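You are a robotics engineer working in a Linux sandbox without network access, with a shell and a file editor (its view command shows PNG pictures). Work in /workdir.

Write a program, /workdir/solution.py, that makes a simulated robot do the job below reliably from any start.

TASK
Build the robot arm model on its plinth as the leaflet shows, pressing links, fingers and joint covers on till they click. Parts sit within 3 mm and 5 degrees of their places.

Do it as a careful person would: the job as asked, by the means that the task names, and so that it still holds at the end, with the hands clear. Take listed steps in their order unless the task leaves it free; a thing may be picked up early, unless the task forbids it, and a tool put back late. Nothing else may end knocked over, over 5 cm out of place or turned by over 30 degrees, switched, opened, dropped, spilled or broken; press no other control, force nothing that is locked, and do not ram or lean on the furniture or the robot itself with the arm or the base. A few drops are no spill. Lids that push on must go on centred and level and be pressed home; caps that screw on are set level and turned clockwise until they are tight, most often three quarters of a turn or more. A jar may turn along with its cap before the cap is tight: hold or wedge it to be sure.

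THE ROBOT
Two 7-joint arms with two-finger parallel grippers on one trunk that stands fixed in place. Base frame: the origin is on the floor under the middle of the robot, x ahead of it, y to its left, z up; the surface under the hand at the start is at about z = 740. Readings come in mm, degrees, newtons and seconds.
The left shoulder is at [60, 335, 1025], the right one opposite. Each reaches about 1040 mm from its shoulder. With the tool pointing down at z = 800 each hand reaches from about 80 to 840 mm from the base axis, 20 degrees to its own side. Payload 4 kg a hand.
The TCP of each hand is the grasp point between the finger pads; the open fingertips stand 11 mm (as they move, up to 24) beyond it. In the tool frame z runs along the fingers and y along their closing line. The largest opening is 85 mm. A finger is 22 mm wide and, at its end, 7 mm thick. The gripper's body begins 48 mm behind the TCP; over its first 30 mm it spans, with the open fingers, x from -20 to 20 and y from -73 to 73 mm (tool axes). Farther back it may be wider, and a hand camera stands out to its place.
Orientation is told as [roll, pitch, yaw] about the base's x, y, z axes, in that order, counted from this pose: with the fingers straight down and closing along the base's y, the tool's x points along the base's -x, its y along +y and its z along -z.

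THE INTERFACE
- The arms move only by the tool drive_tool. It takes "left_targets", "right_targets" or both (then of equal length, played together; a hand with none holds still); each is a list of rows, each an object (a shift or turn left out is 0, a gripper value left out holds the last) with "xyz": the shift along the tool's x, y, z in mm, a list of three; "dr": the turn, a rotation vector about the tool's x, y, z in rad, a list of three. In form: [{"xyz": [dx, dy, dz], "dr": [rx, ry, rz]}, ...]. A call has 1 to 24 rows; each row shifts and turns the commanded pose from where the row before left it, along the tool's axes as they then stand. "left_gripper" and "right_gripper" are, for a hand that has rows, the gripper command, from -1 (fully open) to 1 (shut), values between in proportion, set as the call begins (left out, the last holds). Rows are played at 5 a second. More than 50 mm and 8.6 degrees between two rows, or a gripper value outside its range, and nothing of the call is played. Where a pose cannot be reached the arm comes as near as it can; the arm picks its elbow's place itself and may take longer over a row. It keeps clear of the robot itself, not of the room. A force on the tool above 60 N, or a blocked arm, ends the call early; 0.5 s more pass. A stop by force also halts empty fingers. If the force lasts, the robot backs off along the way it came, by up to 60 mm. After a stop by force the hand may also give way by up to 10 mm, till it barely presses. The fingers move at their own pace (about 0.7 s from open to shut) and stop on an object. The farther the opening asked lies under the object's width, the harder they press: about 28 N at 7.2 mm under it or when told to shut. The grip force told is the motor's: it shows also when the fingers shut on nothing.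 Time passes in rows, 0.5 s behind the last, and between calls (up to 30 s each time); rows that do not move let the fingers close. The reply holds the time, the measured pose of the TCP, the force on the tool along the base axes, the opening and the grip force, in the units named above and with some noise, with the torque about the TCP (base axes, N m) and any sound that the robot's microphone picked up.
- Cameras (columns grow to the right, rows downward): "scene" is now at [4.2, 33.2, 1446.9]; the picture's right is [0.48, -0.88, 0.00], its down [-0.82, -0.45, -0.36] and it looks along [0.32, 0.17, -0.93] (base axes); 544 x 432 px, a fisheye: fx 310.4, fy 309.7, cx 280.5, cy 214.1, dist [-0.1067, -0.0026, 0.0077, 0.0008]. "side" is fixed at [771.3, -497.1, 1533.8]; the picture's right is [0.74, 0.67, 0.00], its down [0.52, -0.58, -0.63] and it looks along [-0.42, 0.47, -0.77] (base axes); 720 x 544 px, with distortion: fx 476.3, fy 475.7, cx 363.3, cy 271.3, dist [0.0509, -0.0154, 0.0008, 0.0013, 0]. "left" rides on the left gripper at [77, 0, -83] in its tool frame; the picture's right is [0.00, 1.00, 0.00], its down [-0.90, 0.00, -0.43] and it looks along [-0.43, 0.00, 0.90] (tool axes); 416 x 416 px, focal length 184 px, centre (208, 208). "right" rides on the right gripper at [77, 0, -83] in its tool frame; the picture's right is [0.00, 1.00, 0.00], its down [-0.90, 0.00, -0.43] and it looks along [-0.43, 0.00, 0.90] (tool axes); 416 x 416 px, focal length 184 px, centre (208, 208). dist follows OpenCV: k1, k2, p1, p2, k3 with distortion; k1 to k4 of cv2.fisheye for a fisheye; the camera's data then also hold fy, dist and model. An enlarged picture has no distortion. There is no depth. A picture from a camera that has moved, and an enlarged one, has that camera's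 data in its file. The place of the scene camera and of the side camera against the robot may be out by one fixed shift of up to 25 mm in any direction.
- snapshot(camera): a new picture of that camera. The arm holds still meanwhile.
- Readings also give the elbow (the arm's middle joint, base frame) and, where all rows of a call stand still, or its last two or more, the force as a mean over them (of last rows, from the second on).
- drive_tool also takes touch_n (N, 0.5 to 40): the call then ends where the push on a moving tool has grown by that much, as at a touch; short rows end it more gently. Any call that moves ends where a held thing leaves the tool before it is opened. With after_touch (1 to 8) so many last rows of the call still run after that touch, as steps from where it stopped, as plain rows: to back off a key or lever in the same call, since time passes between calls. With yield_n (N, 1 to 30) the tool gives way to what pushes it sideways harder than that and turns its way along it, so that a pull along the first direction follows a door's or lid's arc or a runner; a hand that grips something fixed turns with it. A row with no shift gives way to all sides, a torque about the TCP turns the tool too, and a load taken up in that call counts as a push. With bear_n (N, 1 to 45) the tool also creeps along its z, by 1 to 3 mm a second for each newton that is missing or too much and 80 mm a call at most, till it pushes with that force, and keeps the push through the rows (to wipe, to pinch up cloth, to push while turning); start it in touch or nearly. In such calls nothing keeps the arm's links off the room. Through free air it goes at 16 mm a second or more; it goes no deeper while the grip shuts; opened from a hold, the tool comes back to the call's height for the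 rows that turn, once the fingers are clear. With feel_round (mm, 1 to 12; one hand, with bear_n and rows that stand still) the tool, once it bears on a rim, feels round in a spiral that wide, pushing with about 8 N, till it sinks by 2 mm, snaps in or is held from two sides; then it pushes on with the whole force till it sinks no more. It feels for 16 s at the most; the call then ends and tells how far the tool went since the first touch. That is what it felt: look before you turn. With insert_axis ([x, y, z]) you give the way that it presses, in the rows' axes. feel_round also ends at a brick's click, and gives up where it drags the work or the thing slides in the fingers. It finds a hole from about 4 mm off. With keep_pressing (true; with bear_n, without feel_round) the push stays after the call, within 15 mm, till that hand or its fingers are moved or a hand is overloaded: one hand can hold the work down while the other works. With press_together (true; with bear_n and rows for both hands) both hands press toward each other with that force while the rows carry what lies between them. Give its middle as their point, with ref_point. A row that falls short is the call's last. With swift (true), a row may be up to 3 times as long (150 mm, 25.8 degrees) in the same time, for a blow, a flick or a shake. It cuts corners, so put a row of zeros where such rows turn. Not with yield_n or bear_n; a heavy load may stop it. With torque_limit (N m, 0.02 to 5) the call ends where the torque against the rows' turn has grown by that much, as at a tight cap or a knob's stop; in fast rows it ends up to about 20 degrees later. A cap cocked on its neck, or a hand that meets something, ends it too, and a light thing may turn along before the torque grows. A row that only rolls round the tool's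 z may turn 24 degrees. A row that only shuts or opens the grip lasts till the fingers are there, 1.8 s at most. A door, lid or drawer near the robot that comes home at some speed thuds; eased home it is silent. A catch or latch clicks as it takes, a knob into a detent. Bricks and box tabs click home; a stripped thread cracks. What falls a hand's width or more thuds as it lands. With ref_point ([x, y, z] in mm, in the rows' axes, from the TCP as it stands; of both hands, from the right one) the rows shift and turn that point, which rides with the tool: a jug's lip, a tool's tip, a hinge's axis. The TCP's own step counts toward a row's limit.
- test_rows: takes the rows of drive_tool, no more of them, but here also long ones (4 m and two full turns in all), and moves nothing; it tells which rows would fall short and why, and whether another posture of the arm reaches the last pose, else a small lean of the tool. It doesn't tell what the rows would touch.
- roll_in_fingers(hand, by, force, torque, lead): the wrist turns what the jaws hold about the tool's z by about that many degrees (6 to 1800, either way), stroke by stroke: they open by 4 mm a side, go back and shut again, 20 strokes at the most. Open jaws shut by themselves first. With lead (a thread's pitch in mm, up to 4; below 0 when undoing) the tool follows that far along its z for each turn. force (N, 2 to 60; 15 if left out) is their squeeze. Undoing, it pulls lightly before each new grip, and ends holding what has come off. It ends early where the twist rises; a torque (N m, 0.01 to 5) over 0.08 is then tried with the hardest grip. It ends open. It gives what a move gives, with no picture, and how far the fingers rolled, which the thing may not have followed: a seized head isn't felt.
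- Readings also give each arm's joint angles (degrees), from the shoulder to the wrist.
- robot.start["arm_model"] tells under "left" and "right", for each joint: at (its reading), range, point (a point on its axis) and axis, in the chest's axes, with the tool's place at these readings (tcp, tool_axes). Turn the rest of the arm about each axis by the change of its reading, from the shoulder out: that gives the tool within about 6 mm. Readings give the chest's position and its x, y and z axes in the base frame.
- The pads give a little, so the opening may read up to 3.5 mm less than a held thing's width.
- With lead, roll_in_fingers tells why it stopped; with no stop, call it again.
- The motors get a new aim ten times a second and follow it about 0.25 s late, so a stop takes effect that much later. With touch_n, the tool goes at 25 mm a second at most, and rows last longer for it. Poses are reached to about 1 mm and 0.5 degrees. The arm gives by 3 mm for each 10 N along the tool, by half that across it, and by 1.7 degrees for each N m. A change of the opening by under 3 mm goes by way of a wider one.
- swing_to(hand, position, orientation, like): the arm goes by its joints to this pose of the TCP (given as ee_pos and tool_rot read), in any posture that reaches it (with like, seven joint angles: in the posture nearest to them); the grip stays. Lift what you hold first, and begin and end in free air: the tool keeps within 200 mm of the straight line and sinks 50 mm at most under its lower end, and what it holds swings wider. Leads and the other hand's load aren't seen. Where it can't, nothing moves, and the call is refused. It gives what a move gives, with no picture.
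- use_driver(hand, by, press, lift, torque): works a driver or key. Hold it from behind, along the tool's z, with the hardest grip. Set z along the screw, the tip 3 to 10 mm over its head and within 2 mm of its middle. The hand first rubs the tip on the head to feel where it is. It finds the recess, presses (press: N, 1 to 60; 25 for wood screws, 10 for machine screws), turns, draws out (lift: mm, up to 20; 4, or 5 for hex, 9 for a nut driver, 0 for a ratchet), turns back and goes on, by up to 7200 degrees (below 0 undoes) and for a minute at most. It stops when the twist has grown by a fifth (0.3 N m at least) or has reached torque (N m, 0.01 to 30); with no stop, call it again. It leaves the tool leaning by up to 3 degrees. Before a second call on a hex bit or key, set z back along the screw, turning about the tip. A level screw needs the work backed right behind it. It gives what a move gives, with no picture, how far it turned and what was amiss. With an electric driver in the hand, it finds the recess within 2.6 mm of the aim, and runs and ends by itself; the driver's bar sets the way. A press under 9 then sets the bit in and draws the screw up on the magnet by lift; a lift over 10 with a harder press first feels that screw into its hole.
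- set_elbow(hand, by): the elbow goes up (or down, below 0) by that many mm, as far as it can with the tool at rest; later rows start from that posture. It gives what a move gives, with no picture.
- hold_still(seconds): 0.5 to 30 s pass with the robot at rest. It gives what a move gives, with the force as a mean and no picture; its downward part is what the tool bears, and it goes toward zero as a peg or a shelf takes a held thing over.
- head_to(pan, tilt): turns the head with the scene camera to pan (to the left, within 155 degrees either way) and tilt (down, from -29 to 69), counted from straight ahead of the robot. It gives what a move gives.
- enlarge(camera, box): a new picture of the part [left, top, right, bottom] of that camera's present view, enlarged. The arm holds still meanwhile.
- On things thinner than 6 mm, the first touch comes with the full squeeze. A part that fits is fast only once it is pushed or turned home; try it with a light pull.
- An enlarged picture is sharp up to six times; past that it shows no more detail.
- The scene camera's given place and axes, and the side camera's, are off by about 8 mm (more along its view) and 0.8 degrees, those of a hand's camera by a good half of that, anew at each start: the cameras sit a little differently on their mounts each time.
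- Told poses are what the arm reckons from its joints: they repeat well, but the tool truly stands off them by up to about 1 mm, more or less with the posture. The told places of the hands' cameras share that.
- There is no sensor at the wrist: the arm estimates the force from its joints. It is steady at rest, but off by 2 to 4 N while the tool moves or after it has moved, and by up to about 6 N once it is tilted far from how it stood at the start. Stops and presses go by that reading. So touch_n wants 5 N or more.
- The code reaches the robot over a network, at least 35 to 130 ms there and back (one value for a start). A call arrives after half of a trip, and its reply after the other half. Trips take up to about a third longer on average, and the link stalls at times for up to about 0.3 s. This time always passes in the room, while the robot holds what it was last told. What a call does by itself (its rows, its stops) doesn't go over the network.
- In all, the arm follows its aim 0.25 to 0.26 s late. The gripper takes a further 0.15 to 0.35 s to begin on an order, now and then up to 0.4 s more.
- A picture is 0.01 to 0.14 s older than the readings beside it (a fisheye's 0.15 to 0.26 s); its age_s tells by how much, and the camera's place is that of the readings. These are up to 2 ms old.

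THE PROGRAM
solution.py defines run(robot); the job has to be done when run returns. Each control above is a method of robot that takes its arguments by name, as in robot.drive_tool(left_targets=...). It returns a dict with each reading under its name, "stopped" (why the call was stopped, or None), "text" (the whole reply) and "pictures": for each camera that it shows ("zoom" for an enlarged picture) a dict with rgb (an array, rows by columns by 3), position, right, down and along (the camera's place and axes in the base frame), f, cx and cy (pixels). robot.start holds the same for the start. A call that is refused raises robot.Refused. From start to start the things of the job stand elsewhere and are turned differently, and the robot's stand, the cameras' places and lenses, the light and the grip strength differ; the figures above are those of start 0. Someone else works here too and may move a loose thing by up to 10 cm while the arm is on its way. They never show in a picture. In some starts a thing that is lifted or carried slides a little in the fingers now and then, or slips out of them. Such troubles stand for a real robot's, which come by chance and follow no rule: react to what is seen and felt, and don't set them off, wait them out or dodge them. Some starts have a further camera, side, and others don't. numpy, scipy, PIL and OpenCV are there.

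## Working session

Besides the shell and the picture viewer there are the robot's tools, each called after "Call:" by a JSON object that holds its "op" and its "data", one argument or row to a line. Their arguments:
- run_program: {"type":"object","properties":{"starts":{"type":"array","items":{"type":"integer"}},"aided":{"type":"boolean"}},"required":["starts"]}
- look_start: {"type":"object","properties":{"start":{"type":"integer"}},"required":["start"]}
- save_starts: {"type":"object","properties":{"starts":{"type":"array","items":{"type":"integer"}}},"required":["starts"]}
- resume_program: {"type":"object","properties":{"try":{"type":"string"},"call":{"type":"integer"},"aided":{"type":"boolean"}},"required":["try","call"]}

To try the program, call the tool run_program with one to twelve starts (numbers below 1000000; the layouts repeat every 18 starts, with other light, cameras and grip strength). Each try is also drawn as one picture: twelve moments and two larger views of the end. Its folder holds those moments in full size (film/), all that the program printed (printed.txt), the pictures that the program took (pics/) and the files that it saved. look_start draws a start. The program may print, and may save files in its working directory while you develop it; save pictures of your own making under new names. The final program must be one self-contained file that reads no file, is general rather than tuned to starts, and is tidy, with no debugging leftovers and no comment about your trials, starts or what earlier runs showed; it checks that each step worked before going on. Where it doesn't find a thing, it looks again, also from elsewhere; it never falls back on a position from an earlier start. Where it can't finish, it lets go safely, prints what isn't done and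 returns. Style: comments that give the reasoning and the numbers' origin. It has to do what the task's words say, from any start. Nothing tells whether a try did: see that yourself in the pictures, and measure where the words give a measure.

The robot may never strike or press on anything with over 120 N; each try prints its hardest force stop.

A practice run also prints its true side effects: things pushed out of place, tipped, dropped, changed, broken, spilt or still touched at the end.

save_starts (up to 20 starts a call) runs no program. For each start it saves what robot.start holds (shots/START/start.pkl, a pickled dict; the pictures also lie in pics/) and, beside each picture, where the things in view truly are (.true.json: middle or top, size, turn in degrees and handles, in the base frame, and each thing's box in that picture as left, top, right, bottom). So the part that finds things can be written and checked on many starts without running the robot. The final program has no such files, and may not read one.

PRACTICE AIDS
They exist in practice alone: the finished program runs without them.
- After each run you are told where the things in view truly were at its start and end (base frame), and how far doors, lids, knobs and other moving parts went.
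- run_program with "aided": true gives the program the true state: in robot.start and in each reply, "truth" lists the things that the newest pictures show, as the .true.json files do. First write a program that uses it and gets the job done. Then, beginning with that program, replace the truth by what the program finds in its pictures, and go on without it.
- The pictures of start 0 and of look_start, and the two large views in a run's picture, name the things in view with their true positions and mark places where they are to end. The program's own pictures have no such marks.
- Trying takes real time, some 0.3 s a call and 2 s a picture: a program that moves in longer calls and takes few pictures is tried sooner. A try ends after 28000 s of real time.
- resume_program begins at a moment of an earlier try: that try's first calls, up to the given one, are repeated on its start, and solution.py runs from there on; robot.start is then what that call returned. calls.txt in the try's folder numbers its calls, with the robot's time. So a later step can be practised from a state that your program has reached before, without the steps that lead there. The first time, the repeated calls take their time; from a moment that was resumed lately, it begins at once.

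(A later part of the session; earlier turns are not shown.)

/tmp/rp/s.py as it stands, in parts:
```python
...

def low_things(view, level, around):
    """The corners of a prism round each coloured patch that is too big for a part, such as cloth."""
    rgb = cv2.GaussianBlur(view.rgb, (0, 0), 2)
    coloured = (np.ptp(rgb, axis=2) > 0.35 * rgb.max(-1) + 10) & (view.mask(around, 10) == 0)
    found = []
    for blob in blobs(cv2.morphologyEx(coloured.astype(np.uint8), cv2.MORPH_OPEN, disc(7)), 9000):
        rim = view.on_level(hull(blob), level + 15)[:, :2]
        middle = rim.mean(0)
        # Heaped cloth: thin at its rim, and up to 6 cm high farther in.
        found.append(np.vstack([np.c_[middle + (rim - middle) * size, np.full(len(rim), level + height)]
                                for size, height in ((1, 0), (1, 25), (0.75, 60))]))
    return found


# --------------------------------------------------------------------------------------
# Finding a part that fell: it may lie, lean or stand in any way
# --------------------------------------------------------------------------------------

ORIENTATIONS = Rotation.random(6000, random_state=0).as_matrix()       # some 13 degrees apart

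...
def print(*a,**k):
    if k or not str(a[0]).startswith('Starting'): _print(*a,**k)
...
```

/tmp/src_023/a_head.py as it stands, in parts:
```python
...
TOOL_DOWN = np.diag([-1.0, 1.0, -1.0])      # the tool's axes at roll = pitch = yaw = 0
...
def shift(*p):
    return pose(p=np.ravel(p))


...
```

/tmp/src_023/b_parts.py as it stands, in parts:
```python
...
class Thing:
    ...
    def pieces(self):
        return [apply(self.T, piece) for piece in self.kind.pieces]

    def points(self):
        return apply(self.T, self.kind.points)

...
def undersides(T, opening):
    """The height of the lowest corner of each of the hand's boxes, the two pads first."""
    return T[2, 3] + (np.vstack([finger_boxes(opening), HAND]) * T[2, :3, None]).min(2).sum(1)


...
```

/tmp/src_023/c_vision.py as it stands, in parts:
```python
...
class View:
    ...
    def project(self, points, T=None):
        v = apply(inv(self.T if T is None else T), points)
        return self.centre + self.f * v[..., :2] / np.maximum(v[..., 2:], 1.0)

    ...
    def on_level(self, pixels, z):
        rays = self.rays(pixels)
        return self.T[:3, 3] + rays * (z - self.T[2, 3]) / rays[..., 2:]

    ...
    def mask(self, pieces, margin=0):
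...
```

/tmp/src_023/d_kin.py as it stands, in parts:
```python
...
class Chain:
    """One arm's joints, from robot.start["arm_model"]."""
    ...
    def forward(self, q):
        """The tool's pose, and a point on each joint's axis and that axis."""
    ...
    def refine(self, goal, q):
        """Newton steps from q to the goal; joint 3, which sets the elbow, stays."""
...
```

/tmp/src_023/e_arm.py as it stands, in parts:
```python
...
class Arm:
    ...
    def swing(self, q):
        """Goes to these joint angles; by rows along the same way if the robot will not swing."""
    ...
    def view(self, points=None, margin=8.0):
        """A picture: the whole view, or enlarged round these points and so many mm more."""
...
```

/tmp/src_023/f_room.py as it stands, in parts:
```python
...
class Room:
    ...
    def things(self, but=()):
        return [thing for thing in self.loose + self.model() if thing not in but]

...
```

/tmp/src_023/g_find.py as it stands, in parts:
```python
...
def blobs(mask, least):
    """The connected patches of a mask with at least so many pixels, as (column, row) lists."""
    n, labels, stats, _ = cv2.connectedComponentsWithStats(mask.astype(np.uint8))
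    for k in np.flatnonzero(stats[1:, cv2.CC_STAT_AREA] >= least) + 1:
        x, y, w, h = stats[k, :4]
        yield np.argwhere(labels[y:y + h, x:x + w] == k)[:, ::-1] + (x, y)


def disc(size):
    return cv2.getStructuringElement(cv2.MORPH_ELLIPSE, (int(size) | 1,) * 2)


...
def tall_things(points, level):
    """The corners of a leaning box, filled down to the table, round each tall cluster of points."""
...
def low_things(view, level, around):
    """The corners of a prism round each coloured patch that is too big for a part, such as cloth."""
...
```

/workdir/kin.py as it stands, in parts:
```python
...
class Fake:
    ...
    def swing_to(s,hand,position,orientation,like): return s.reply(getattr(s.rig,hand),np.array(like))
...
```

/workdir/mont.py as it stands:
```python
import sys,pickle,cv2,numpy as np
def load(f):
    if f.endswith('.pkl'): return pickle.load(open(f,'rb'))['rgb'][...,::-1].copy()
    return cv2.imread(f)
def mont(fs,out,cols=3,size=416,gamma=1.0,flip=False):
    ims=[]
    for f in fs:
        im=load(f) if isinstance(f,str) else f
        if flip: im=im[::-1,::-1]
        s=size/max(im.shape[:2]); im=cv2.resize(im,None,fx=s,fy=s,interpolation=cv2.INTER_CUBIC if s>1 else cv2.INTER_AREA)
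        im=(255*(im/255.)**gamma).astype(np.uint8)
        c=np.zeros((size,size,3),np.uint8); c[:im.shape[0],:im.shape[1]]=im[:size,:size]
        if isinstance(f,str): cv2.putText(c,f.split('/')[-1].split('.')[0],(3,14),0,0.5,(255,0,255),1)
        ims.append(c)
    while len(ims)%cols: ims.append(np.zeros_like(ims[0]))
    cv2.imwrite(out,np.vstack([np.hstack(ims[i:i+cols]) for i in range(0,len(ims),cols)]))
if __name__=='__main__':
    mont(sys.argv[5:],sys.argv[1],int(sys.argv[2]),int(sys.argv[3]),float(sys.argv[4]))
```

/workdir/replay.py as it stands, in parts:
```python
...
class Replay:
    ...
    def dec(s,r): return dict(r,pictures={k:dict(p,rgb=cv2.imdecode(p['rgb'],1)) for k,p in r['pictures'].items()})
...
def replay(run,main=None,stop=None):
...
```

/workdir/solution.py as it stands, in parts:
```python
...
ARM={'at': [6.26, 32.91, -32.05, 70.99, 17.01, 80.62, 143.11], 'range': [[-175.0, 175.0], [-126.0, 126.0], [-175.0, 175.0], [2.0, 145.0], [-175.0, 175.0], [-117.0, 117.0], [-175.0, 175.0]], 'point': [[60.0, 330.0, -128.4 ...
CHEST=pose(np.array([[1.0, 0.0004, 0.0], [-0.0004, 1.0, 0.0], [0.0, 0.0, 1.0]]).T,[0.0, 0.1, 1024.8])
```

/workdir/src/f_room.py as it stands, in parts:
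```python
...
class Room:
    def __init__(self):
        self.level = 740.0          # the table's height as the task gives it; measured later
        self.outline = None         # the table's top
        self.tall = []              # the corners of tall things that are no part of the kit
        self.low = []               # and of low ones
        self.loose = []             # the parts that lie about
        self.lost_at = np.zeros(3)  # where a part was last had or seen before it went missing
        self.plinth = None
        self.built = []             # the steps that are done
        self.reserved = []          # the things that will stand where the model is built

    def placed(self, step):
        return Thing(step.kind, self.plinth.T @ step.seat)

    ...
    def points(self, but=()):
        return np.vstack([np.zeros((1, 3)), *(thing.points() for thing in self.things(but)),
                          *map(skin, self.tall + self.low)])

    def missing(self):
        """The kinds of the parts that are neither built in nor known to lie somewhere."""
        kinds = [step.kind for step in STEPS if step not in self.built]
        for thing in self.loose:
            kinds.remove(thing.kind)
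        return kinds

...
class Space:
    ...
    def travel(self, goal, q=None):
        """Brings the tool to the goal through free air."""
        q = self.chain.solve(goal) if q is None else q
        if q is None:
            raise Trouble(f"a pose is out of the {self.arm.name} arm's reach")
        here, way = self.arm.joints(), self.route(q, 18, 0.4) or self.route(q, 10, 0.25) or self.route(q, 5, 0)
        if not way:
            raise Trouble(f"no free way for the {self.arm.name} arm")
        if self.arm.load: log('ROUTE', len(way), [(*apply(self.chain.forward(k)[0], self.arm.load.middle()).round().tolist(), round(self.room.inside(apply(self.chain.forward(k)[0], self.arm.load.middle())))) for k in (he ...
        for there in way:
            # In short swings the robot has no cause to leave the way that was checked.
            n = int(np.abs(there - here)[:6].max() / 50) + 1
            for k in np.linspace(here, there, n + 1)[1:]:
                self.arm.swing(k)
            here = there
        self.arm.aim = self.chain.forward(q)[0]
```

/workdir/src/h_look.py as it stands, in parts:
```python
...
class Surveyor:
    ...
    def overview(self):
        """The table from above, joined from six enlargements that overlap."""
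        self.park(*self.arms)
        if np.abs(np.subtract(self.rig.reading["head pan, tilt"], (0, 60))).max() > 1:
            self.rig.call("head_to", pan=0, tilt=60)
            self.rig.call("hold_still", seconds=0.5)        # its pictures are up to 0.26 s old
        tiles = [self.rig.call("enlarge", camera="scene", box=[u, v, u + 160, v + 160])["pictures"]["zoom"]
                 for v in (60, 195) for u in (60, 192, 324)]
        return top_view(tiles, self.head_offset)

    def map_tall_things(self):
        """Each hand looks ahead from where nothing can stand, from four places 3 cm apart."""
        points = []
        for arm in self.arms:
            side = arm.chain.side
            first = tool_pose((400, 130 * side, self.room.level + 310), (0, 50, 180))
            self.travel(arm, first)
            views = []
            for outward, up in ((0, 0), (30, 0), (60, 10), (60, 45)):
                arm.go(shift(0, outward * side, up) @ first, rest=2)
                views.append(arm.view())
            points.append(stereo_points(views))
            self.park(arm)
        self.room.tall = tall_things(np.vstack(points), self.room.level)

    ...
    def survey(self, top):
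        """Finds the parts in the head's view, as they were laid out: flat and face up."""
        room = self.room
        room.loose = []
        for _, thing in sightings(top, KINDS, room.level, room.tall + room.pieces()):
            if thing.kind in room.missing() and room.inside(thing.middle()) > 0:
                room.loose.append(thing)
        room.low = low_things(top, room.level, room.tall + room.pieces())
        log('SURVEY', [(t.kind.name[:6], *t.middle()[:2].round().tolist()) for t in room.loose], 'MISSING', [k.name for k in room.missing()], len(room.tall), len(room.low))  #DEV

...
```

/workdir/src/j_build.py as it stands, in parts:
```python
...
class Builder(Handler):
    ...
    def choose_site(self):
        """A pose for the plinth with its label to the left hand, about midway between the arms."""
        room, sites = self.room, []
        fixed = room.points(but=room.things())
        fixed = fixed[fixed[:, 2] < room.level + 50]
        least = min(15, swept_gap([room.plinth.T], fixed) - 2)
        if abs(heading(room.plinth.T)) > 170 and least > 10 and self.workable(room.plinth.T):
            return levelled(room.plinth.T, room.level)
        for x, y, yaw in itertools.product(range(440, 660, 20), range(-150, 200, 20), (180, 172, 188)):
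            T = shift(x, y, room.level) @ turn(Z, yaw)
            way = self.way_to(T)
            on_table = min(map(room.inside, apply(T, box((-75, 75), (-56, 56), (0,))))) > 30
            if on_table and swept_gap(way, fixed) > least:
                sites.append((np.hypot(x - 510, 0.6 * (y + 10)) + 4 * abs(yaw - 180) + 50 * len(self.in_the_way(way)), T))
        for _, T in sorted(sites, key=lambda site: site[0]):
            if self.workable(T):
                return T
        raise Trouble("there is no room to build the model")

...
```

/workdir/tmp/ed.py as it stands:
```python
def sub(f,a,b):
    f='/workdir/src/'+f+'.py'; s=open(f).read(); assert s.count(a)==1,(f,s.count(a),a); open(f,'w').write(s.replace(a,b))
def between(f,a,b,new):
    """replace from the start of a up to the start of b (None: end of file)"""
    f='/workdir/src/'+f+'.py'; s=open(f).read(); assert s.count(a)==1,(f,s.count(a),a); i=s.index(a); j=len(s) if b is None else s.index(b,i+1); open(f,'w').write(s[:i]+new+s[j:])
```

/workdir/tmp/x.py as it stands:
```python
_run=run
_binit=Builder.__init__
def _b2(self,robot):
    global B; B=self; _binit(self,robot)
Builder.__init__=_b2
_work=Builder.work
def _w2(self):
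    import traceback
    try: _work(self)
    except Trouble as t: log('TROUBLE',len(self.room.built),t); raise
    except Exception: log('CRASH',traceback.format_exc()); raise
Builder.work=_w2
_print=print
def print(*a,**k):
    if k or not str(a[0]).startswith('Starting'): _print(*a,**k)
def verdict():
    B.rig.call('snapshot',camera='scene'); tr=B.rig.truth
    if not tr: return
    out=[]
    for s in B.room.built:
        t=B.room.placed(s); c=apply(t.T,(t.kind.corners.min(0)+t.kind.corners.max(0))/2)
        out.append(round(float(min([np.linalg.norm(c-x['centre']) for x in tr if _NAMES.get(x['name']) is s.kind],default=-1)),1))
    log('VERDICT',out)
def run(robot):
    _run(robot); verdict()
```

```bash
cd /workdir && cat > tmp/sw3.py <<'E'
import pickle,glob,numpy as np
np.set_printoptions(precision=0,suppress=True,linewidth=200)
out=[]
for p in sorted(glob.glob('runs/02[0-3]_*/rec.pkl')):
    with open(p,'rb') as f:
        k=-1
        while True:
            try: c,a,r=pickle.load(f)
            except EOFError: break
            if isinstance(r,str): continue
            k+=1
            if c=='drive_tool':
                h='left' if 'left_targets' in a else 'right'; q0=np.array(last[h+'_joint angles']); q1=np.array(r[h+'_joint angles'])
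                if np.abs(q1-q0).max()>40: out.append((p[5:-8],k,len(a[h+'_targets']),round(r['time']-last['time'],1),q0,q1,(r['stopped'] or '')[:40]))
            if 'time' in r: last=r
out.sort(key=lambda o:-np.abs(o[5]-o[4]).max())
print(len(out))
for o in out[:28]: print(*o)
d=np.array([abs(o[5][2]-o[4][2]) for o in out]); print(np.percentile(d,[50,75,90,100]))
E
python3 tmp/sw3.py
```

```text
28
021_start3 545 24 5.9 [  38.   65.  -58.  119.  100.   96. -156.] [ 46.  60. -51. 118.  95.  90.  19.] 
020_start2 147 24 5.7 [ 50.  71. -41.  42.  63.  63. -81.] [ 54.  74. -39.  47.  84.  68.  84.] 
020_start15 407 24 5.8 [  4.  73. -46.  70. -20.  40. 124.] [ 24.  65.  -2.  55. -43.  67. -30.] 
022_start3 167 24 5.5 [  7.  37. -32. 127.  43.  28. -70.] [ 10.  69. -64.  75.  62.  72.  69.] 
021_start3 370 24 10.9 [  -1.   38.  -41.  111.   34.   44. -125.] [  6.  53. -66. 118.  69.  82.   7.] 
021_start3 130 24 5.5 [ -4.  39. -34. 123.  44.  31. -57.] [ 11.  70. -64.  73.  62.  73.  75.] 
023_start3 129 24 5.4 [ -3.  39. -34. 122.  44.  31. -56.] [ 11.  70. -64.  73.  62.  72.  75.] 
022_start10 114 23 5.2 [ 16.  65. -40.  61.  40.  67.  -7.] [ 26.  74. -58.  47.  56.  79. 116.] 
022_start12 113 20 4.7 [ 12.  49. -38. 101.  41.  45. -10.] [  1.  67. -62.  81.  61.  69. 109.] 
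023_start12 113 20 4.7 [ 12.  48. -37. 101.  40.  45. -10.] [  1.  66. -62.  82.  61.  68. 108.] 
021_start16 111 20 4.5 [ 14.  59. -40.  76.  40.  59.   2.] [  1.  67. -62.  81.  61.  69. 109.] 
022_start16 115 20 4.5 [ 14.  59. -40.  76.  40.  59.   1.] [  1.  66. -62.  82.  61.  68. 108.] 
021_start3 371 16 3.8 [  6.  53. -66. 118.  69.  82.   7.] [ 18.  56. -67. 123.  82.  98. 106.] 
021_start17 136 15 3.8 [ 10.  50. -39.  98.  41.  47.  23.] [ 19.  68. -56.  66.  54.  71. 108.] 
022_start17 136 15 3.6 [ 10.  50. -39.  97.  41.  48.  23.] [ 19.  68. -56.  66.  54.  71. 108.] 
023_start18 128 16 3.7 [ 13.  56. -39.  82.  40.  55.  27.] [ 16.  69. -56.  65.  55.  71. 110.] 
023_start29 163 13 3.2 [ 20.  55. -40.  86.  41.  54.  28.] [ 14.  67. -55.  69.  54.  69. 111.] 
022_start11 128 13 3.3 [  9.  51. -40.  98.  43.  48.  33.] [ 14.  67. -55.  69.  53.  69. 111.] 
021_start13 121 14 3.4 [ 14.  60. -42.  75.  42.  61.  36.] [ 17.  69. -56.  65.  55.  72. 111.] 
022_start13 118 14 3.4 [ 14.  60. -42.  75.  42.  60.  37.] [ 16.  69. -56.  65.  54.  71. 111.] 
020_start12 114 16 5.2 [ 24.  57. -42.  98. 120.  20. -88.] [ 55.  61. -19.  69.  87.  45. -16.] 
022_start15 145 13 3.2 [ 32.  64. -42.  66.  42.  65.  37.] [ 19.  68. -55.  66.  53.  70. 108.] 
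021_start11 116 15 3.6 [  9.  51. -40.  98.  42.  48.  34.] [ 15.  63. -57.  85.  56.  64. 105.] 
023_start25 114 14 3.6 [ 18.  67. -42.  57.  41.  69.  44.] [ 22.  71. -56.  58.  54.  73. 111.] 
023_start18 1259 6 2.2 [-19.  82. -46.  66. -43.  70. 127.] [ -1.  96. -45.  10. -42.  94. 104.] 
022_start3 749 2 3.7 [ -41.   97.  -56.  145. -124.   48. -109.] [ -57.  122.  -76.  145. -175.   22.  -54.] 
022_start3 716 2 3.4 [ -42.   99.  -58.  145. -127.   45. -107.] [ -56.  122.  -76.  145. -176.   23.  -54.] 
022_start3 816 2 3.5 [ -42.  100.  -58.  145. -127.   45. -106.] [ -56.  123.  -76.  145. -175.   23.  -54.] 
[18. 23. 30. 44.]
```

```bash
cd /workdir && python3 - <<'E'
import pickle,numpy as np
np.set_printoptions(precision=0,suppress=True,linewidth=200)
O=pickle.load(open('/workdir/tmp/sw2.pkl','rb'))
L=[o for o in O if o[7] and o[2] and o[3]>0]
print(len(L),np.percentile([o[3] for o in L],[5,50,90,99]).round(2).tolist())
for o in sorted(L,key=lambda o:-o[3])[:12]: print(o[0],o[1],round(o[3],2),'low',round(o[4]),round(o[5]),round(o[6]),o[8],o[9])
print('dips, loaded')
L=sorted([o for o in O if o[7] and o[4]<o[5]-8],key=lambda o:o[4])
for o in L[:22]: print(o[0],o[1],o[2],round(o[3],2),'low',round(o[4]),round(o[5]),round(o[6]),o[8],o[9])
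E
```

```text
904 [0.63, 0.8, 0.91, 1.22]
022_start12 420 1.87 low 61 61 20 [  2.  49. -42.  90.  25.  69.  75.] [-12.  57. -43.  83.   5.  75.  93.]
022_start12 206 1.69 low 42 43 44 [ -8.  59. -43.  82.  10.  70.   4.] [-21.  64. -44.  85.  -5.  67.  48.]
022_start13 279 1.64 low 223 223 27 [ 10.  59. -44.  58. -14.  88.  93.] [-15.  53. -44.  83. -41.  77.  69.]
022_start13 278 1.57 low 156 156 30 [ 32.  61. -43.  45.  11.  91. 124.] [ 10.  58. -44.  58. -15.  88.  94.]
020_start12 315 1.57 low 26 27 103 [ -3.  57. -36. 100.  94.  69. -50.] [-20.  48. -45. 127. 124.  44.  53.]
020_start15 381 1.42 low 55 55 49 [-19.  57. -29.  94. -55.  53.  28.] [-24.  46. -20. 119. -90.  31. -21.]
021_start3 758 1.38 low 31 32 47 [ 61.  53. -17.  86.  34.  79. -58.] [  65.   53.   -7.   82.   25.   79. -106.]
021_start13 151 1.34 low 48 52 56 [  8.  35. -10. 115. -30.  38. -38.] [-10.  43. -22. 109. -31.  47.  18.]
022_start16 456 1.22 low 156 156 65 [  40.   70.  -38.   13.   36.  100. -138.] [ 18.  61. -45.  35.  12.  97. -73.]
021_start17 340 1.22 low 149 157 38 [ 51.  73. -38.   5.  37. 103. -16.] [ 22.  62. -42.  43.   1.  91.   7.]
021_start16 805 1.22 low 156 156 65 [  40.   70.  -38.   12.   36.  100. -138.] [ 18.  61. -45.  35.  11.  97. -73.]
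022_start15 323 1.19 low 97 97 30 [ 44.  74. -43.  18.  41.  93. 158.] [ 26.  64. -44.  31.  13.  96. 128.]
dips, loaded
022_start14 126 False 1.88 low 21 36 106 [  6.  59. -42.  72.  25.  70. -60.] [-15.  66. -44.  91. -14.  55.  46.]
021_start14 164 False 1.81 low 23 43 114 [ -4.  56. -43.  81.  26.  67. -56.] [-22.  65. -44.  97. -17.  52.  59.]
023_start25 139 False 1.55 low 23 36 113 [ -5.  54. -44.  86.  25.  60. -74.] [-22.  63. -45. 100. -12.  50.  40.]
021_start17 148 False 1.92 low 24 36 95 [ 15.  43. -43. 110.  29.  55. -38.] [-15.  58. -44. 113.  -9.  46.  58.]
020_start12 147 False 1.93 low 26 45 146 [ -3.  65. -43.  74.  36.  97. -24.] [-25.  59. -45.  82.  17.  70. 121.]
021_start3 232 False 1.27 low 26 38 84 [-27.  40. -42. 116.  29.  51. -35.] [-28.  58. -44. 112. -12.  45.  49.]
020_start2 147 False -1 low 26 44 164 [ 50.  71. -41.  42.  63.  63. -81.] [ 52.  75. -45.  47.  90.  71.  83.]
022_start3 231 False 1.17 low 27 39 85 [-27.  40. -42. 116.  29.  51. -36.] [-28.  58. -44. 112. -13.  45.  49.]
021_start16 863 True 0.7 low 27 35 33 [  48.   55.   -0.   81.   -5.   86. -121.] [  63.   67.    5.   65.   22.   98. -155.]
021_start3 545 False -1 low 28 44 175 [  38.   65.  -58.  119.  100.   96. -156.] [ 49.  57. -45. 118.  94.  85.  19.]
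021_start3 1264 True 1.04 low 28 39 28 [ 39.  58. -41.  79.  59.  78.  54.] [ 26.  56. -45.  81.  30.  57.  74.]
022_start3 822 True 1.14 low 30 47 42 [-17.  72. -51.  73.   1.  83. -21.] [  1.  41. -45. 114.  42.  43.  -6.]
022_start3 722 True 1.03 low 30 47 41 [-17.  72. -51.  73.   1.  83. -21.] [  1.  41. -45. 114.  42.  43.  -5.]
022_start3 755 True 1.15 low 30 47 42 [-17.  72. -51.  73.   1.  82. -20.] [  1.  41. -45. 114.  42.  43.  -5.]
020_start15 407 False -1 low 32 47 217 [  4.  73. -46.  70. -20.  40. 124.] [ 10.  72. -45.  50.   7.  64. -93.]
023_start18 1123 False 1.84 low 33 45 179 [-16.  74. -47.  78.   0.  80. 125.] [ -7.  65. -45.  81.   9.  77. -53.]
021_start3 399 False 1.46 low 33 45 99 [ -6.  53. -59. 103.  54.  58. 162.] [-14.  59. -54. 100.  15.  58.  63.]
021_start14 469 False 1.29 low 34 47 100 [ -6.  69. -75.  87.  67.  77. 162.] [-12.  69. -65.  89.  23.  70.  62.]
020_start2 261 False 2.14 low 34 45 196 [-20.  57. -43.  99.  -8.  45. -70.] [-15.  73. -45.  71.   1.  84. 126.]
021_start3 584 True 0.8 low 40 50 42 [  6.  48. -56. 126. 109.  25.  91.] [ -5.  62. -62. 135. 151.  34.  84.]
021_start3 370 False -1 low 52 63 236 [  -1.   38.  -41.  111.   34.   44. -125.] [ 29.  42. -45. 123.  77.  77. 111.]
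021_start16 745 True 0.78 low 65 75 71 [-41.  74. -56. 106. -15.  50.  68.] [-55.  97. -62. 119. -25.  30. 139.]
```

```bash
cd /workdir && tail -2 solution.py > tmp/armconst.txt && cat src/a_head.py src/b_parts.py src/d_kin.py > solution.py && cat >> solution.py <<'E'
def run(robot):
    s=robot.start
    ch=Chain(ARM,CHEST)
    a=np.array(s['left_joint angles']); b=np.array([-6.956104182767554, 65.23518190434132, -45.0, 80.6582591212918, 8.508033300522166, 76.94873988241318, -53.24002989527493])
    st=[s]
    def sw(q):
        goal=ch.forward(q)[0]
        rpy = Rotation.from_matrix(goal[:3, :3] @ TOOL_DOWN).as_euler("xyz", degrees=True)
        q0=np.array(st[0]['left_joint angles'])
        try:
            r=robot.swing_to(hand='left',position=goal[:3,3].tolist(),orientation=rpy.tolist(),like=q.tolist())
        except robot.Refused as e: return 'ref'
        ex=r['time']-st[0]['time']-np.abs(np.array(r['left_joint angles'])-q0).max()/20; st[0]=r
        return '%.1f%s'%(ex,'' if r['left_grip_width']>20 else 'E')
    def go(q):
        q0=np.array(st[0]['left_joint angles'])
        return [sw(k) for k in np.linspace(q0,q,int(np.abs(q-q0).max()/25)+2)[1:]]
    def at(q,up): return ch.refine(shift(-30,110,up)@ch.forward(q)[0],q)
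    go(ch.refine(shift(-30,110,0)@ch.forward(a)[0],a))
    for up in (80,40,20,10,0,-10):
        A,B=at(a,up),at(b,up); out=[]
        P=lambda u:A+(B-A)*u
        for u,v in((0,1),(1,.5),(.5,0),(.2,.8),(.8,.55),(.55,.3)):
            go(P(u)) if np.abs(P(u)-st[0]['left_joint angles']).max()>6 else 0
            out.append((u,v,round(min(undersides(ch.forward(k)[0],32).min() for k in np.linspace(P(u),P(v),9))-740),sw(P(v))))
        print(up,out)
E
cat tmp/armconst.txt >> solution.py
```

```text
(no output)
```

Call:
{"op": "resume_program", "data": {
  "try": "023_start18",
  "call": 1122
}}

```text
start 18: the program ran to its end; ended at 2203 s after 64 calls; force stops 0; side effects: none; picture: runs/026_start18/film.png
truly, at the start (base frame, mm): model plinth middle [476.0, 7.0, 753.0], turned -89.0 degrees; shoulder post middle [599.0, -57.0, 755.0], turned 15.0 degrees; upper arm link middle [349.0, 302.0, 753.0], turned -47.0 degrees; forearm link middle [330.0, 85.0, 752.0], turned -136.0 degrees; gripper body middle [302.0, -147.0, 751.0], turned 51.0 degrees; gripper finger middle [690.0, -250.0, 746.0], turned -21.0 degrees; gripper finger middle [346.0, -299.0, 746.0], turned -86.0 degrees; large joint cover middle [250.0, -321.0, 746.0], turned 21.0 degrees; medium joint cover middle [457.0, -121.0, 746.0], turned 99.0 degrees; small joint cover middle [481.0, -234.0, 746.0], turned -62.0 degrees; robot model leaflet middle [765.0, 7.0, 873.0], turned -92.0 degrees
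truly, at the end (base frame, mm): model plinth middle [520.0, -11.0, 753.0], turned -179.0 degrees; shoulder post middle [539.0, -30.0, 795.0], turned -179.0 degrees; upper arm link middle [554.0, -10.0, 862.0], turned -179.0 degrees; forearm link middle [521.0, 6.0, 917.0], turned -179.0 degrees; gripper body middle [465.0, 19.0, 915.0], turned -179.0 degrees; gripper finger middle [448.0, 27.0, 876.0], turned -179.0 degrees; gripper finger middle [482.0, 27.0, 877.0], turned -179.0 degrees; large joint cover middle [250.0, -321.0, 746.0], turned 21.0 degrees; medium joint cover middle [354.0, 244.0, 756.0], turned 31.0 degrees; small joint cover middle [465.0, 28.0, 929.0], turned -178.0 degrees; orange t-shirt middle [453.0, -516.0, 756.0], its own corners (two of the hem, then the upper outer ends) [[313.0, -607.0, 742.0], [425.0, -479.0, 741.0], [474.0, -484.0, 745.0], [256.0, -537.0, 749.0]], the middle of its top edge [442.0, -410.0, 743.0], 33% lying open; robot model leaflet middle [765.0, 7.0, 873.0], turned -92.0 degrees
80 [(0, 1, 113, '1.4'), (1, 0.5, 113, '0.8'), (0.5, 0, 113, '0.8'), (0.2, 0.8, 113, '0.8'), (0.8, 0.55, 113, '0.8'), (0.55, 0.3, 113, '0.8')]
40 [(0, 1, 73, '1.3'), (1, 0.5, 73, '0.8'), (0.5, 0, 73, '0.7'), (0.2, 0.8, 73, '0.8'), (0.8, 0.55, 73, '0.8'), (0.55, 0.3, 73, '0.7')]
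20 [(0, 1, 53, '1.5'), (1, 0.5, 53, '0.8'), (0.5, 0, 53, '0.8'), (0.2, 0.8, 53, '0.7'), (0.8, 0.55, 53, '0.8'), (0.55, 0.3, 53, '0.8')]
10 [(0, 1, 43, '1.5'), (1, 0.5, 43, '0.8'), (0.5, 0, 43, '0.8'), (0.2, 0.8, 43, '0.9'), (0.8, 0.55, 43, '0.7'), (0.55, 0.3, 43, '0.8')]
0 [(0, 1, 33, '1.5'), (1, 0.5, 33, '0.8'), (0.5, 0, 33, '0.7'), (0.2, 0.8, 33, '0.8'), (0.8, 0.55, 33, '0.8'), (0.55, 0.3, 33, '0.7')]
-10 [(0, 1, 23, '1.6'), (1, 0.5, 23, '0.8'), (0.5, 0, 23, '0.7E'), (0.2, 0.8, 23, '0.8E'), (0.8, 0.55, 23, '0.7E'), (0.55, 0.3, 23, '0.8E')]
```

```bash
cd /workdir && cat replay.py kin.py fall.py tmp/ed.py; grep -n "STEP gripper body" -A22 runs/023_start12/log.txt | head -26 | cut -c1-220
```

```text
"""replay.py RUN [main.py]: runs src offline on a run's recorded replies, till the calls differ."""
import sys,pickle,os,cv2,numpy as np,glob
class End(BaseException): pass
class Replay:
    class Refused(Exception): pass
    def __init__(s,run,stop=None):
        s.recs=[]; s.stop=stop
        with open(run+'/rec.pkl','rb') as f:
            while True:
                try: s.recs.append(pickle.load(f))
                except EOFError: break
        s.start=s.dec(s.recs[0][2]); s.k=0
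    def dec(s,r): return dict(r,pictures={k:dict(p,rgb=cv2.imdecode(p['rgb'],1)) for k,p in r['pictures'].items()})
    def __getattr__(s,name):
        def f(**a):
            s.k+=1
            if s.k>=len(s.recs) or s.recs[s.k][0]!=name or s.k==s.stop: raise End('call %d: %s vs %s'%(s.k,name,s.recs[s.k][0] if s.k<len(s.recs) else 'end'))
            r=s.recs[s.k][2]
            if isinstance(r,str): raise s.Refused(r)
            return s.dec(r)
        return f
def replay(run,main=None,stop=None):
    R=Replay(os.path.abspath(run),stop)
    src=''.join(open(f).read() for f in sorted(glob.glob('/workdir/src/[a-y]_*.py')))+open('/workdir/src/dbg.py').read()+open(main or '/workdir/tmp/x.py').read()
    os.system('rm -rf /tmp/rp; mkdir -p /tmp/rp'); os.chdir('/tmp/rp'); open('s.py','w').write(src)
    g={'__name__':'s'}; exec(compile(src,'/tmp/rp/s.py','exec'),g); g['_rec']=lambda *a:None
    fr={}
    try: g['run'](R)
    except End as e:
        print('END',e); tb=e.__traceback__
        while tb: fr[tb.tb_frame.f_code.co_name]=dict(tb.tb_frame.f_locals); tb=tb.tb_next
    os.chdir('/workdir'); return g,fr
if __name__=='__main__': replay(*sys.argv[1:])
"""kin.py: planning-only harness (no physics, no pictures)."""
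import lib,sys
from lib import *
ROOMS=pickle.load(open('/workdir/tmp/rooms.pkl','rb'))
LOG=[]
def _log(*a): LOG.append(a)
lib.log=_log
class Fake:
    class Refused(Exception): pass
    def __init__(s,start): s.start=start; s.t=0; s.watch=None
    def reply(s,arm,q,w=None):
        n=arm.name; T=arm.chain.forward(q)[0]
        s.t+=np.abs(q-arm.joints()).max()/17+.8
        if s.watch: s.watch(arm,arm.joints(),q)
        r={n+'_joint angles':list(q),n+'_ee_pos':T[:3,3],n+'_tool_rot':Rotation.from_matrix(T[:3,:3]@TOOL_DOWN).as_euler('xyz',degrees=True),'stopped':None,'text':''}
        if w is not None: r[n+'_grip_width']=w
        return r
    def swing_to(s,hand,position,orientation,like): return s.reply(getattr(s.rig,hand),np.array(like))
    def drive_tool(s,**a):
        n='left' if 'left_targets' in a else 'right'; arm=getattr(s.rig,n); T=arm.aim; q=arm.joints()
        for row in a[n+'_targets']:
            T=T@from_six([*row['xyz'],*row['dr']]); k=arm.chain.refine(T,q)
            if k is None or not arm.chain.within(k,0): return dict(s.reply(arm,q),text='out of reach')
            q=k
        g=a.get(n+'_gripper'); w=None if g is None else (1-g)*42.5
        if w is not None and w<1: w=getattr(s,'width',0); s.width=0
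        return s.reply(arm,q,w)
class KB(Builder):
    def __init__(s,n,built=0):
        start,d=ROOMS[n]; r=Fake(start); super().__init__(r); r.rig=s.rig; s.room=mkroom(d); s.oriented=True
        for arm in s.arms:
            s.rig.reading.update(r.reply(arm,arm.chain.solve(s.room.parking(arm)))); arm.aim=arm.now()
        s.samples=[]; r.watch=s.watch
        for k in s.room.missing(): s.room.loose.append(Thing(k,next(iter(s.free_places(Thing(k,shift(400,0,740)))))))
    def watch(s,arm,a,b):
        if arm.load and arm.load.kind is not PLINTH:
            for u in np.linspace(0,1,5)[1:]:
                m=apply(arm.chain.forward(a+(b-a)*u)[0],arm.load.middle())
                s.samples.append((s.rig.robot.t-s.t0,(np.abs(a-b).max()/17+.8)/4,m[2]-740,s.room.inside(m),swept_gap([s.room.plinth.T],m[None])))
    def find_plinth(s,views): pass
    def search(s): pass
    def look_at(s,arm,thing): return 0
    def take(s,arm,thing,hold,lift=LIFT):
        s.rig.robot.width=hold.width; s.t0=np.inf; ok=super().take(arm,thing,hold,lift); s.t0=s.rig.robot.t-1.5; s.takes=getattr(s,'takes',0)+1; return ok
    def set_down(s,arm,grip): s.last=Thing(arm.load.kind,grip@arm.load.T); super().set_down(arm,grip)
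    def examine(s,spot,colour):
        t=s.last; tilt=t.tilt()
        R=turn(unit(np.cross(t.T[:3,2],Z)+1e-9),tilt if tilt<50 else tilt-90 if tilt<135 else tilt-180)
        T=shift(t.middle())@R@shift(-t.middle())@t.T; T=shift(0,0,740-apply(T,t.kind.corners)[:,2].min())@T
        s.room.loose.append(Thing(t.kind,T))
    def find_load(s,arm): return True
    def model_view(s,*a): return None
    def find_model(s,v): return True
    def seen_home(s,step): return True
    def press(s,step,seated): s.presser.go(seated); return 'click'
    def brace(s,step): s.rig.robot.width=0; super().brace(step)
def report(b):
    S=np.array([x for x in b.samples if 0<=x[0]<13]); w=S[:,1]/S[:,1].sum()
    return 'takes %d t %d | first 13 s: h mean %d max %d, edge<45+.4h %.2f min %d, near plinth %.2f'%(b.takes,b.rig.robot.t,w@S[:,2],S[:,2].max(),w@(S[:,3]<45+.4*S[:,2]),S[:,3].min(),w@(S[:,4]<25))
if __name__=='__main__':
    for n in map(int,sys.argv[1:]):
        b=KB(n); t0=time.time(); LOG.clear()
        try: b.work(); res='ok'
        except Trouble as t: res='TROUBLE %d %s'%(len(b.room.built),t)
        print(n,res,'cpu %d'%(time.time()-t0),b.room.plinth and b.room.plinth.T[:2,3],report(b),' '.join('%d'%(max(p[2] for p in l[2])-max(l[2][0][2],l[2][-1][2])) for l in LOG if l[0]=='ROUTE'),flush=True)
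"""fall.py seed n: planning coverage for parts that fell (kinematic harness)."""
from kin import *
import copy
def stable(kind):
    P=kind.corners; com=surface(kind.solid[0]).mean(0); out=[]
    for n in np.unique(ConvexHull(P).equations[:,:3].round(3),axis=0):
        n=unit(n); ax=np.cross(n,-Z); R=turn(unit(ax) if np.linalg.norm(ax)>1e-6 else X,slant(-n))
        Q=apply(R,P); f=Q[Q[:,2]<Q[:,2].min()+.15,:2].astype(np.float32)
        if len(f)>2 and cv2.pointPolygonTest(cv2.convexHull(f),apply(R,com)[:2].tolist(),True)>(0.3 if kind in COVERS else 2):
            out.append(shift(-apply(R,kind.middle)*(1,1,0)-Q[:,2].min()*Z)@R)
    return out
ST={k:stable(k) for k in KINDS}
SITES=pickle.load(open('/workdir/tmp/sites.pkl','rb')) if glob.glob('/workdir/tmp/sites.pkl') else {}
def sited(n):
    b=KB(n)
    if n not in SITES: b.set_up_plinth(); b.clear_site(); SITES[n]=(b.room.plinth.T,[(t.kind.name,t.T) for t in b.room.loose])
    b.room.plinth.T=SITES[n][0]; b.room.loose=[Thing(KN[k],T) for k,T in SITES[n][1]]; b.reserve([b.room.plinth.T])
    for arm in b.arms: b.rig.reading.update(b.rig.robot.reply(arm,arm.chain.solve(b.room.parking(arm)))); arm.aim=arm.now()
    return b
def scenario(seed):
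    rng=np.random.default_rng(seed); n=int(rng.integers(18)); b=sited(n); room=b.room; k=int(rng.integers(9)); step=STEPS[k]
    for s in STEPS[:k+1]: room.loose.remove(next(t for t in room.loose if t.kind is s.kind))
    room.built=STEPS[:k]; kind=step.kind
    groups={}
    for T in ST[kind]: groups.setdefault(round(slant(T[:3,2])/45),[]).append(T)
    while True:
        g=list(groups.values()); g=g[rng.integers(len(g))]; mode=rng.choice(['far','near','on'],p=[.45,.45,.1])
        p=apply(room.plinth.T,rng.uniform(-1,1,3)*{'far':(260,260,0),'near':(150,130,0),'on':(70,50,0)}[mode]); p[2]=740+26*(mode=='on')
        t=Thing(kind,shift(p)@turn(Z,rng.uniform(0,360))@g[rng.integers(len(g))])
        if mode=='on' and kind in(UPPER,FORE): continue
        if mode!='on' and swept_gap([room.plinth.T],t.points())<1: continue
        if room.inside(p)>25 and cKDTree(room.points(but=[room.plinth])).query(t.points())[0].min()>4: break
    room.loose.append(t); b.takes=0
    return b,n,step,t,mode
if __name__=='__main__':
    if sys.argv[1]=='sites':
        for n in range(18): sited(n)
        pickle.dump(SITES,open('/workdir/tmp/sites.pkl','wb')); sys.exit()
    for seed in (range(int(sys.argv[1]),int(sys.argv[2])) if len(sys.argv)==3 else map(int,sys.argv[2:])):
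        b,n,step,t,mode=scenario(seed); t0=time.time(); desc='%d L%d %s %s tilt %d at %s gap %d edge %d'%(seed,n,step.name,mode,t.tilt(),apply(inv(b.room.plinth.T),t.middle())[:2].round(),swept_gap([b.room.plinth.T],t.points()),b.room.inside(t.middle()))
        try: b.tidy(); b.build(step); res='ok'
        except Trouble as e: res='TROUBLE '+str(e)
        print(desc,res,'takes',b.takes,'cpu %d'%(time.time()-t0),flush=True)
def sub(f,a,b):
    f='/workdir/src/'+f+'.py'; s=open(f).read(); assert s.count(a)==1,(f,s.count(a),a); open(f,'w').write(s.replace(a,b))
def between(f,a,b,new):
    """replace from the start of a up to the start of b (None: end of file)"""
    f='/workdir/src/'+f+'.py'; s=open(f).read(); assert s.count(a)==1,(f,s.count(a),a); i=s.index(a); j=len(s) if b is None else s.index(b,i+1); open(f,'w').write(s[:i]+new+s[j:])
254:STEP gripper body
255-CARRY gripper body right Hold w 54 lean 20 20 tilt 0 0 [ 575.62 -309.66  746.38] -> [ 545.   -175.    746.84]
256-   #268 470.8 swing l 0  [505.9, 256.7, 979.3] [41.8, -34.8, -158.7] F [2.8, 0.3, 2.0] w 48.8 0.0 q [-41, 46, -40, 85, -22, 76, -20]  
257-   #269 477.7 swing l 0  [410.2, 464.8, 1059.6] [0.2, 0.2, 90.1] F [-1.7, -0.7, -0.4] w 48.8 0.1 q [-56, 14, -44, 92, 10, 78, 101]  
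258-   #270 485.3 swing r 0  [476.6, -151.9, 818.1] [-31.2, -15.5, -166.8] F [-1.7, 0.0, -0.9] w 0.0 21.4 q [-20, 57, -44, 89, 6, 59, -8]  
259-   #271 492.7 swing r 0  [574.8, -326.2, 834.8] [0.1, 20.1, 86.8] F [1.5, -0.6, -2.3] w 0.0 21.7 q [-10, 51, -40, 85, 52, 72, -139]  
260-   #272 494.6 drive r 1 {'right_gripper': -0.65} [574.9, -326.1, 834.9] [0.1, 20.1, 86.9] F [2.0, -0.5, -2.3] w 70.8 0.0 q [-10, 51, -40, 85, 52, 72, -139]  
261-LOOK gripper body 22 [ 579.28 -310.61  746.84] -2.8 moved 4.1 TRUTH d [-0.7 -0.6 -0.2] yaw -3.0 tilt 0
262-   #274 496.4 drive r 4  [578.5, -327.2, 782.7] [-0.1, 20.2, 87.2] F [0.8, -0.5, -1.2] w 70.8 0.1 q [-9, 56, -38, 86, 56, 67, -143]  
263-   #275 498.0 drive r 2 {'touch_n': 9} [578.5, -327.0, 764.6] [-0.1, 20.2, 87.2] F [1.9, -0.5, -2.0] w 70.8 0.1 q [-9, 58, -37, 87, 57, 65, -144]  
264-   #276 500.0 drive r 1 {'right_gripper': 1.0} [578.5, -327.0, 764.8] [-0.1, 20.2, 87.2] F [1.8, -0.3, -2.3] w 54.1 29.6 q [-9, 58, -37, 87, 57, 65, -144]  
265-   #277 502.1 drive r 4  [577.8, -326.9, 809.4] [0.0, 20.1, 87.3] F [2.1, 0.9, -1.6] w 0.0 18.2 q [-10, 54, -39, 86, 54, 70, -141] stopped in row 4 (right hand): the held thing left the tool; the commanded pose is no
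266-TROUBLE 3 right arm: stopped in row 4 (right hand): the held thing left the tool; the commanded pose is now the measured one
267-   #278 505.2 drive r 2 {'touch_n': 15} [578.7, -306.3, 866.3] [0.0, 20.1, 87.3] F [1.6, 1.5, -1.7] w 0.0 17.7 q [-8, 50, -42, 82, 50, 76, -138]  
268-   #279 518.2 swing r 0  [410.1, -465.1, 1059.8] [-0.1, 0.2, -90.0] F [-0.3, 0.8, -1.4] w 0.0 18.5 q [-57, 14, -45, 92, 10, 78, 101]  
269-STRAYS blue 0 [[573.0, -318.0]]
270-   #292 527.3 swing r 0  [545.9, -459.2, 1018.6] [-14.0, 0.6, -162.4] F [1.0, 0.8, -0.5] w 0.0 18.3 q [-42, 40, -42, 65, 12, 88, 23]  
271-   #293 532.1 swing r 0  [634.7, -421.2, 889.7] [0.0, -27.0, 120.1] F [-0.4, 0.1, -1.8] w 0.0 18.2 q [-29, 67, -42, 38, 16, 99, -56]  
272-   #294 534.0 drive r 1 {'right_gripper': -1.0} [634.6, -421.3, 889.9] [-0.1, -27.0, 120.1] F [-0.8, 0.0, -1.7] w 84.9 0.0 q [-29, 67, -42, 38, 16, 99, -56]  
273-   #296 539.6 swing r 0  [632.9, -212.5, 890.5] [0.2, -26.7, -120.0] F [1.3, 0.4, -2.2] w 84.9 0.1 q [15, 64, -20, 36, 33, 104, 34]  
274-   #297 540.5 drive r 1 {'right_gripper': -1.0} [632.6, -212.6, 890.1] [0.1, -26.7, -120.0] F [1.6, 0.7, -2.3] w 84.9 0.0 q [15, 64, -20, 36, 33, 104, 34]  
275-   #299 543.0 swing r 0  [587.5, -225.1, 888.1] [-0.4, -26.9, -93.9] F [1.5, 1.4, -2.7] w 84.9 0.1 q [10, 52, -31, 68, 44, 87, 41]  
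276-   #300 545.2 swing r 0  [511.9, -213.8, 890.5] [0.1, -26.9, -60.2] F [1.2, 0.0, -2.3] w 84.9 0.0 q [5, 39, -42, 100, 57, 70, 47]  
--
282:STEP gripper body
283-TROUBLE 3 the gripper body cannot be picked up
```

View /workdir/runs/023_start12/film.png

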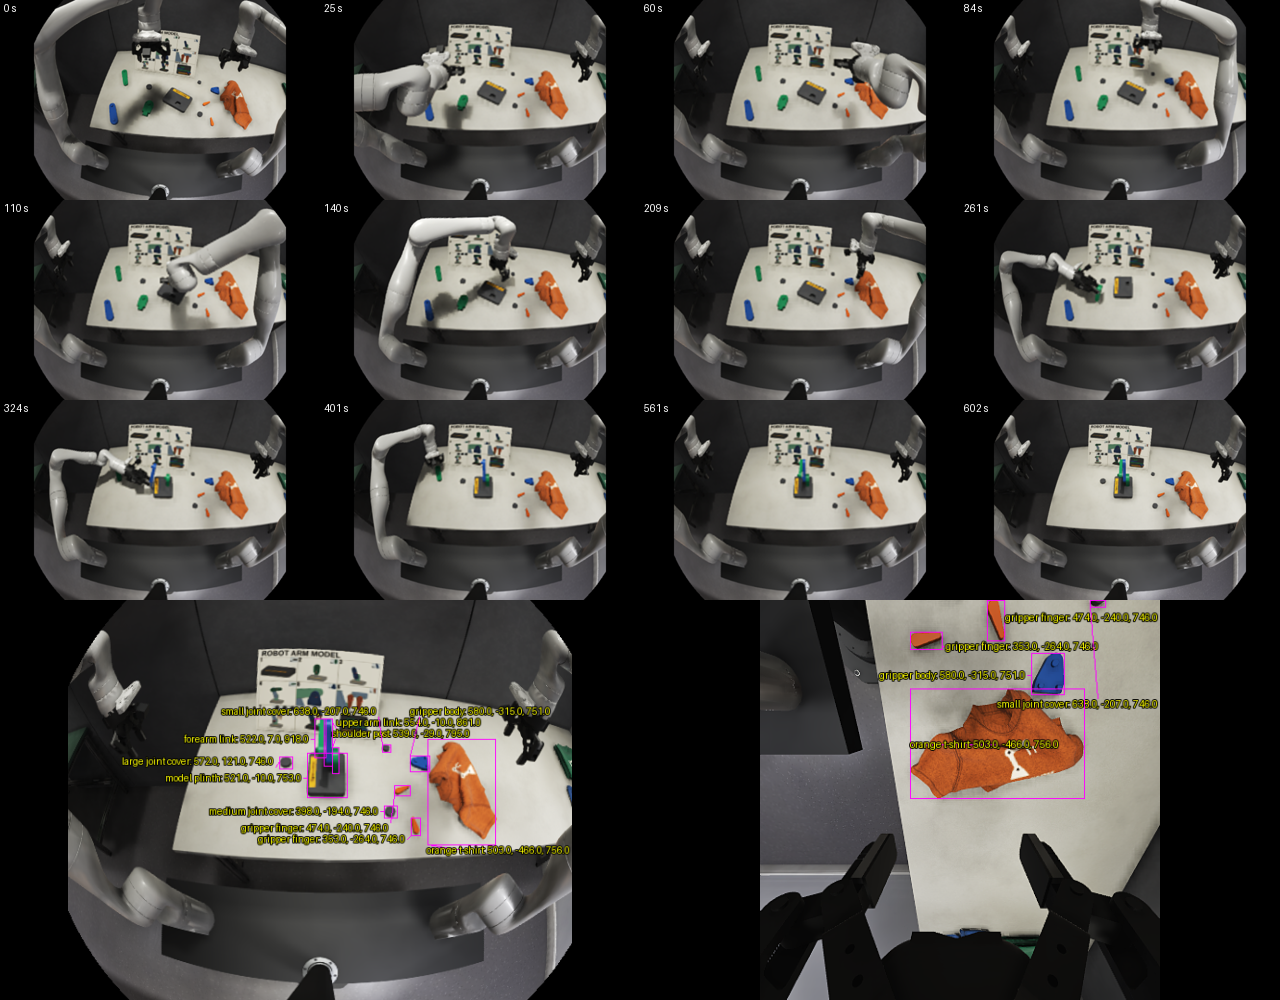

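```bash
cd /workdir
cat > tmp/e1.py <<'E'
from ed import *
sub('f_room','''            # In short swings the robot has no cause to leave the way that was checked.
            n = int(np.abs(there - here)[:6].max() / 50) + 1
''','''            # In a long swing the robot may choose a way of its own, most of all with a load.
            n = int(np.max(np.abs(there - here) / (50, 50, 50, 50, 50, 50, 70))) + 1
''')
sub('f_room','''        self.tall = []              # the corners of tall things that are no part of the kit
        self.low = []               # and of low ones
''','''        self.tall = []              # convex pieces round tall things that are no part of the kit
        self.low = []               # and round low ones
        self.fixed = np.zeros((1, 3))       # points all over both
''')
sub('f_room','''    def placed(self, step):''','''    def set_obstacles(self, tall, low):
        self.tall, self.low = tall, low
        self.fixed = np.vstack([np.zeros((1, 3)), *map(skin, tall + low)])

    def placed(self, step):''')
between('f_room','''        return np.vstack([np.zeros((1, 3)), *(thing.points()''','''    def missing''','''        return np.vstack([self.fixed, *(thing.points() for thing in self.things(but))])

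''')
between('g_find','def low_things',None,'''def low_things(view, level, around):
    """Convex slices of each coloured patch that is too big for a part, such as cloth."""
    rgb = cv2.GaussianBlur(view.rgb, (0, 0), 2)
    coloured = (np.ptp(rgb, axis=2) > 0.35 * rgb.max(-1) + 10) & (view.mask(around, 10) == 0)
    found = []
    for blob in blobs(cv2.morphologyEx(coloured.astype(np.uint8), cv2.MORPH_OPEN, disc(7)), 9000):
        patch = np.zeros(coloured.shape, np.uint8)
        patch[blob[:, 1], blob[:, 0]] = 1
        patch = cv2.morphologyEx(patch, cv2.MORPH_CLOSE, disc(31))      # over folds and print
        rows, columns = np.nonzero(patch)
        # Heaped cloth: 15 mm thick at its rim, and up to 5 cm farther in.
        height = np.minimum(15 + cv2.distanceTransform(patch, cv2.DIST_L2, 3)[rows, columns], 50)
        top = view.on_level(np.c_[columns, rows], level + 10) + np.outer(height - 10, Z)
        for first in range(rows.min(), rows.max() - 3, 25):
            piece = top[(rows >= first) & (rows <= first + 25)][::3]
            piece = np.vstack([piece, piece * (1, 1, 0) + level * Z])
            found.append(piece[ConvexHull(np.round(piece / 3), qhull_options="QJ").vertices])
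    return found
''')
sub('h_look','''        self.room.tall = tall_things(np.vstack(points), self.room.level)''','''        self.room.set_obstacles(tall_things(np.vstack(points), self.room.level), self.room.low)''')
sub('h_look','''        room.low = low_things(top, room.level, room.tall + room.pieces())''','''        room.set_obstacles(room.tall, low_things(top, room.level, room.tall + room.pieces()))''')
sub('j_build','''        fixed = room.points(but=room.things())
        fixed = fixed[fixed[:, 2] < room.level + 50]
''','''        fixed = room.fixed[room.fixed[:, 2] < room.level + 50]
''')
E
cd tmp && python3 e1.py && cd .. && grep -n "def mkroom" -A12 lib.py
cat > tmp/t1.py <<'E'
from replay import *
import time
g,fr=replay('runs/023_start12',stop=112)
B=g['B']; room=B.room
print(len(room.low),[len(p) for p in room.low],len(room.fixed))
import pickle
R=Replay('runs/023_start12'); tiles=[R.dec(r)['pictures']['zoom'] for c,a,r in R.recs[1:] if c=='enlarge' and a['camera']=='scene'][6:12]
top=g['top_view'](tiles,B.head_offset); t=time.time(); low=g['low_things'](top,room.level,room.tall); print(time.time()-t); t=time.time(); room.set_obstacles(room.tall,low); print(time.time()-t)
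im=top.rgb[...,::-1].astype(np.uint8).copy()
for p in low: cv2.polylines(im,[cv2.convexHull(np.round(top.project(p[p[:,2]<room.level+20])).astype(np.int32))],True,(255,0,0),1)
cv2.imwrite('tmp/o.png',im[350:850,700:1250])
E
python3 tmp/t1.py
```

```text
34:def mkroom(d):
35-    r=Room(); r.level,r.outline,r.tall,r.low,r.lost_at=d['level'],d['outline'],d['tall'],d['low'],d['lost_at']
36-    r.loose=[Thing(KN[n],T) for n,T in d['loose']]; r.plinth=None if d['plinth'] is None else Thing(PLINTH,d['plinth']); r.built=STEPS[:d['built']]
37-    return r
END call 14: swing_to vs drive_tool
0 [] 1
0.21389412879943848
0.054902076721191406
```

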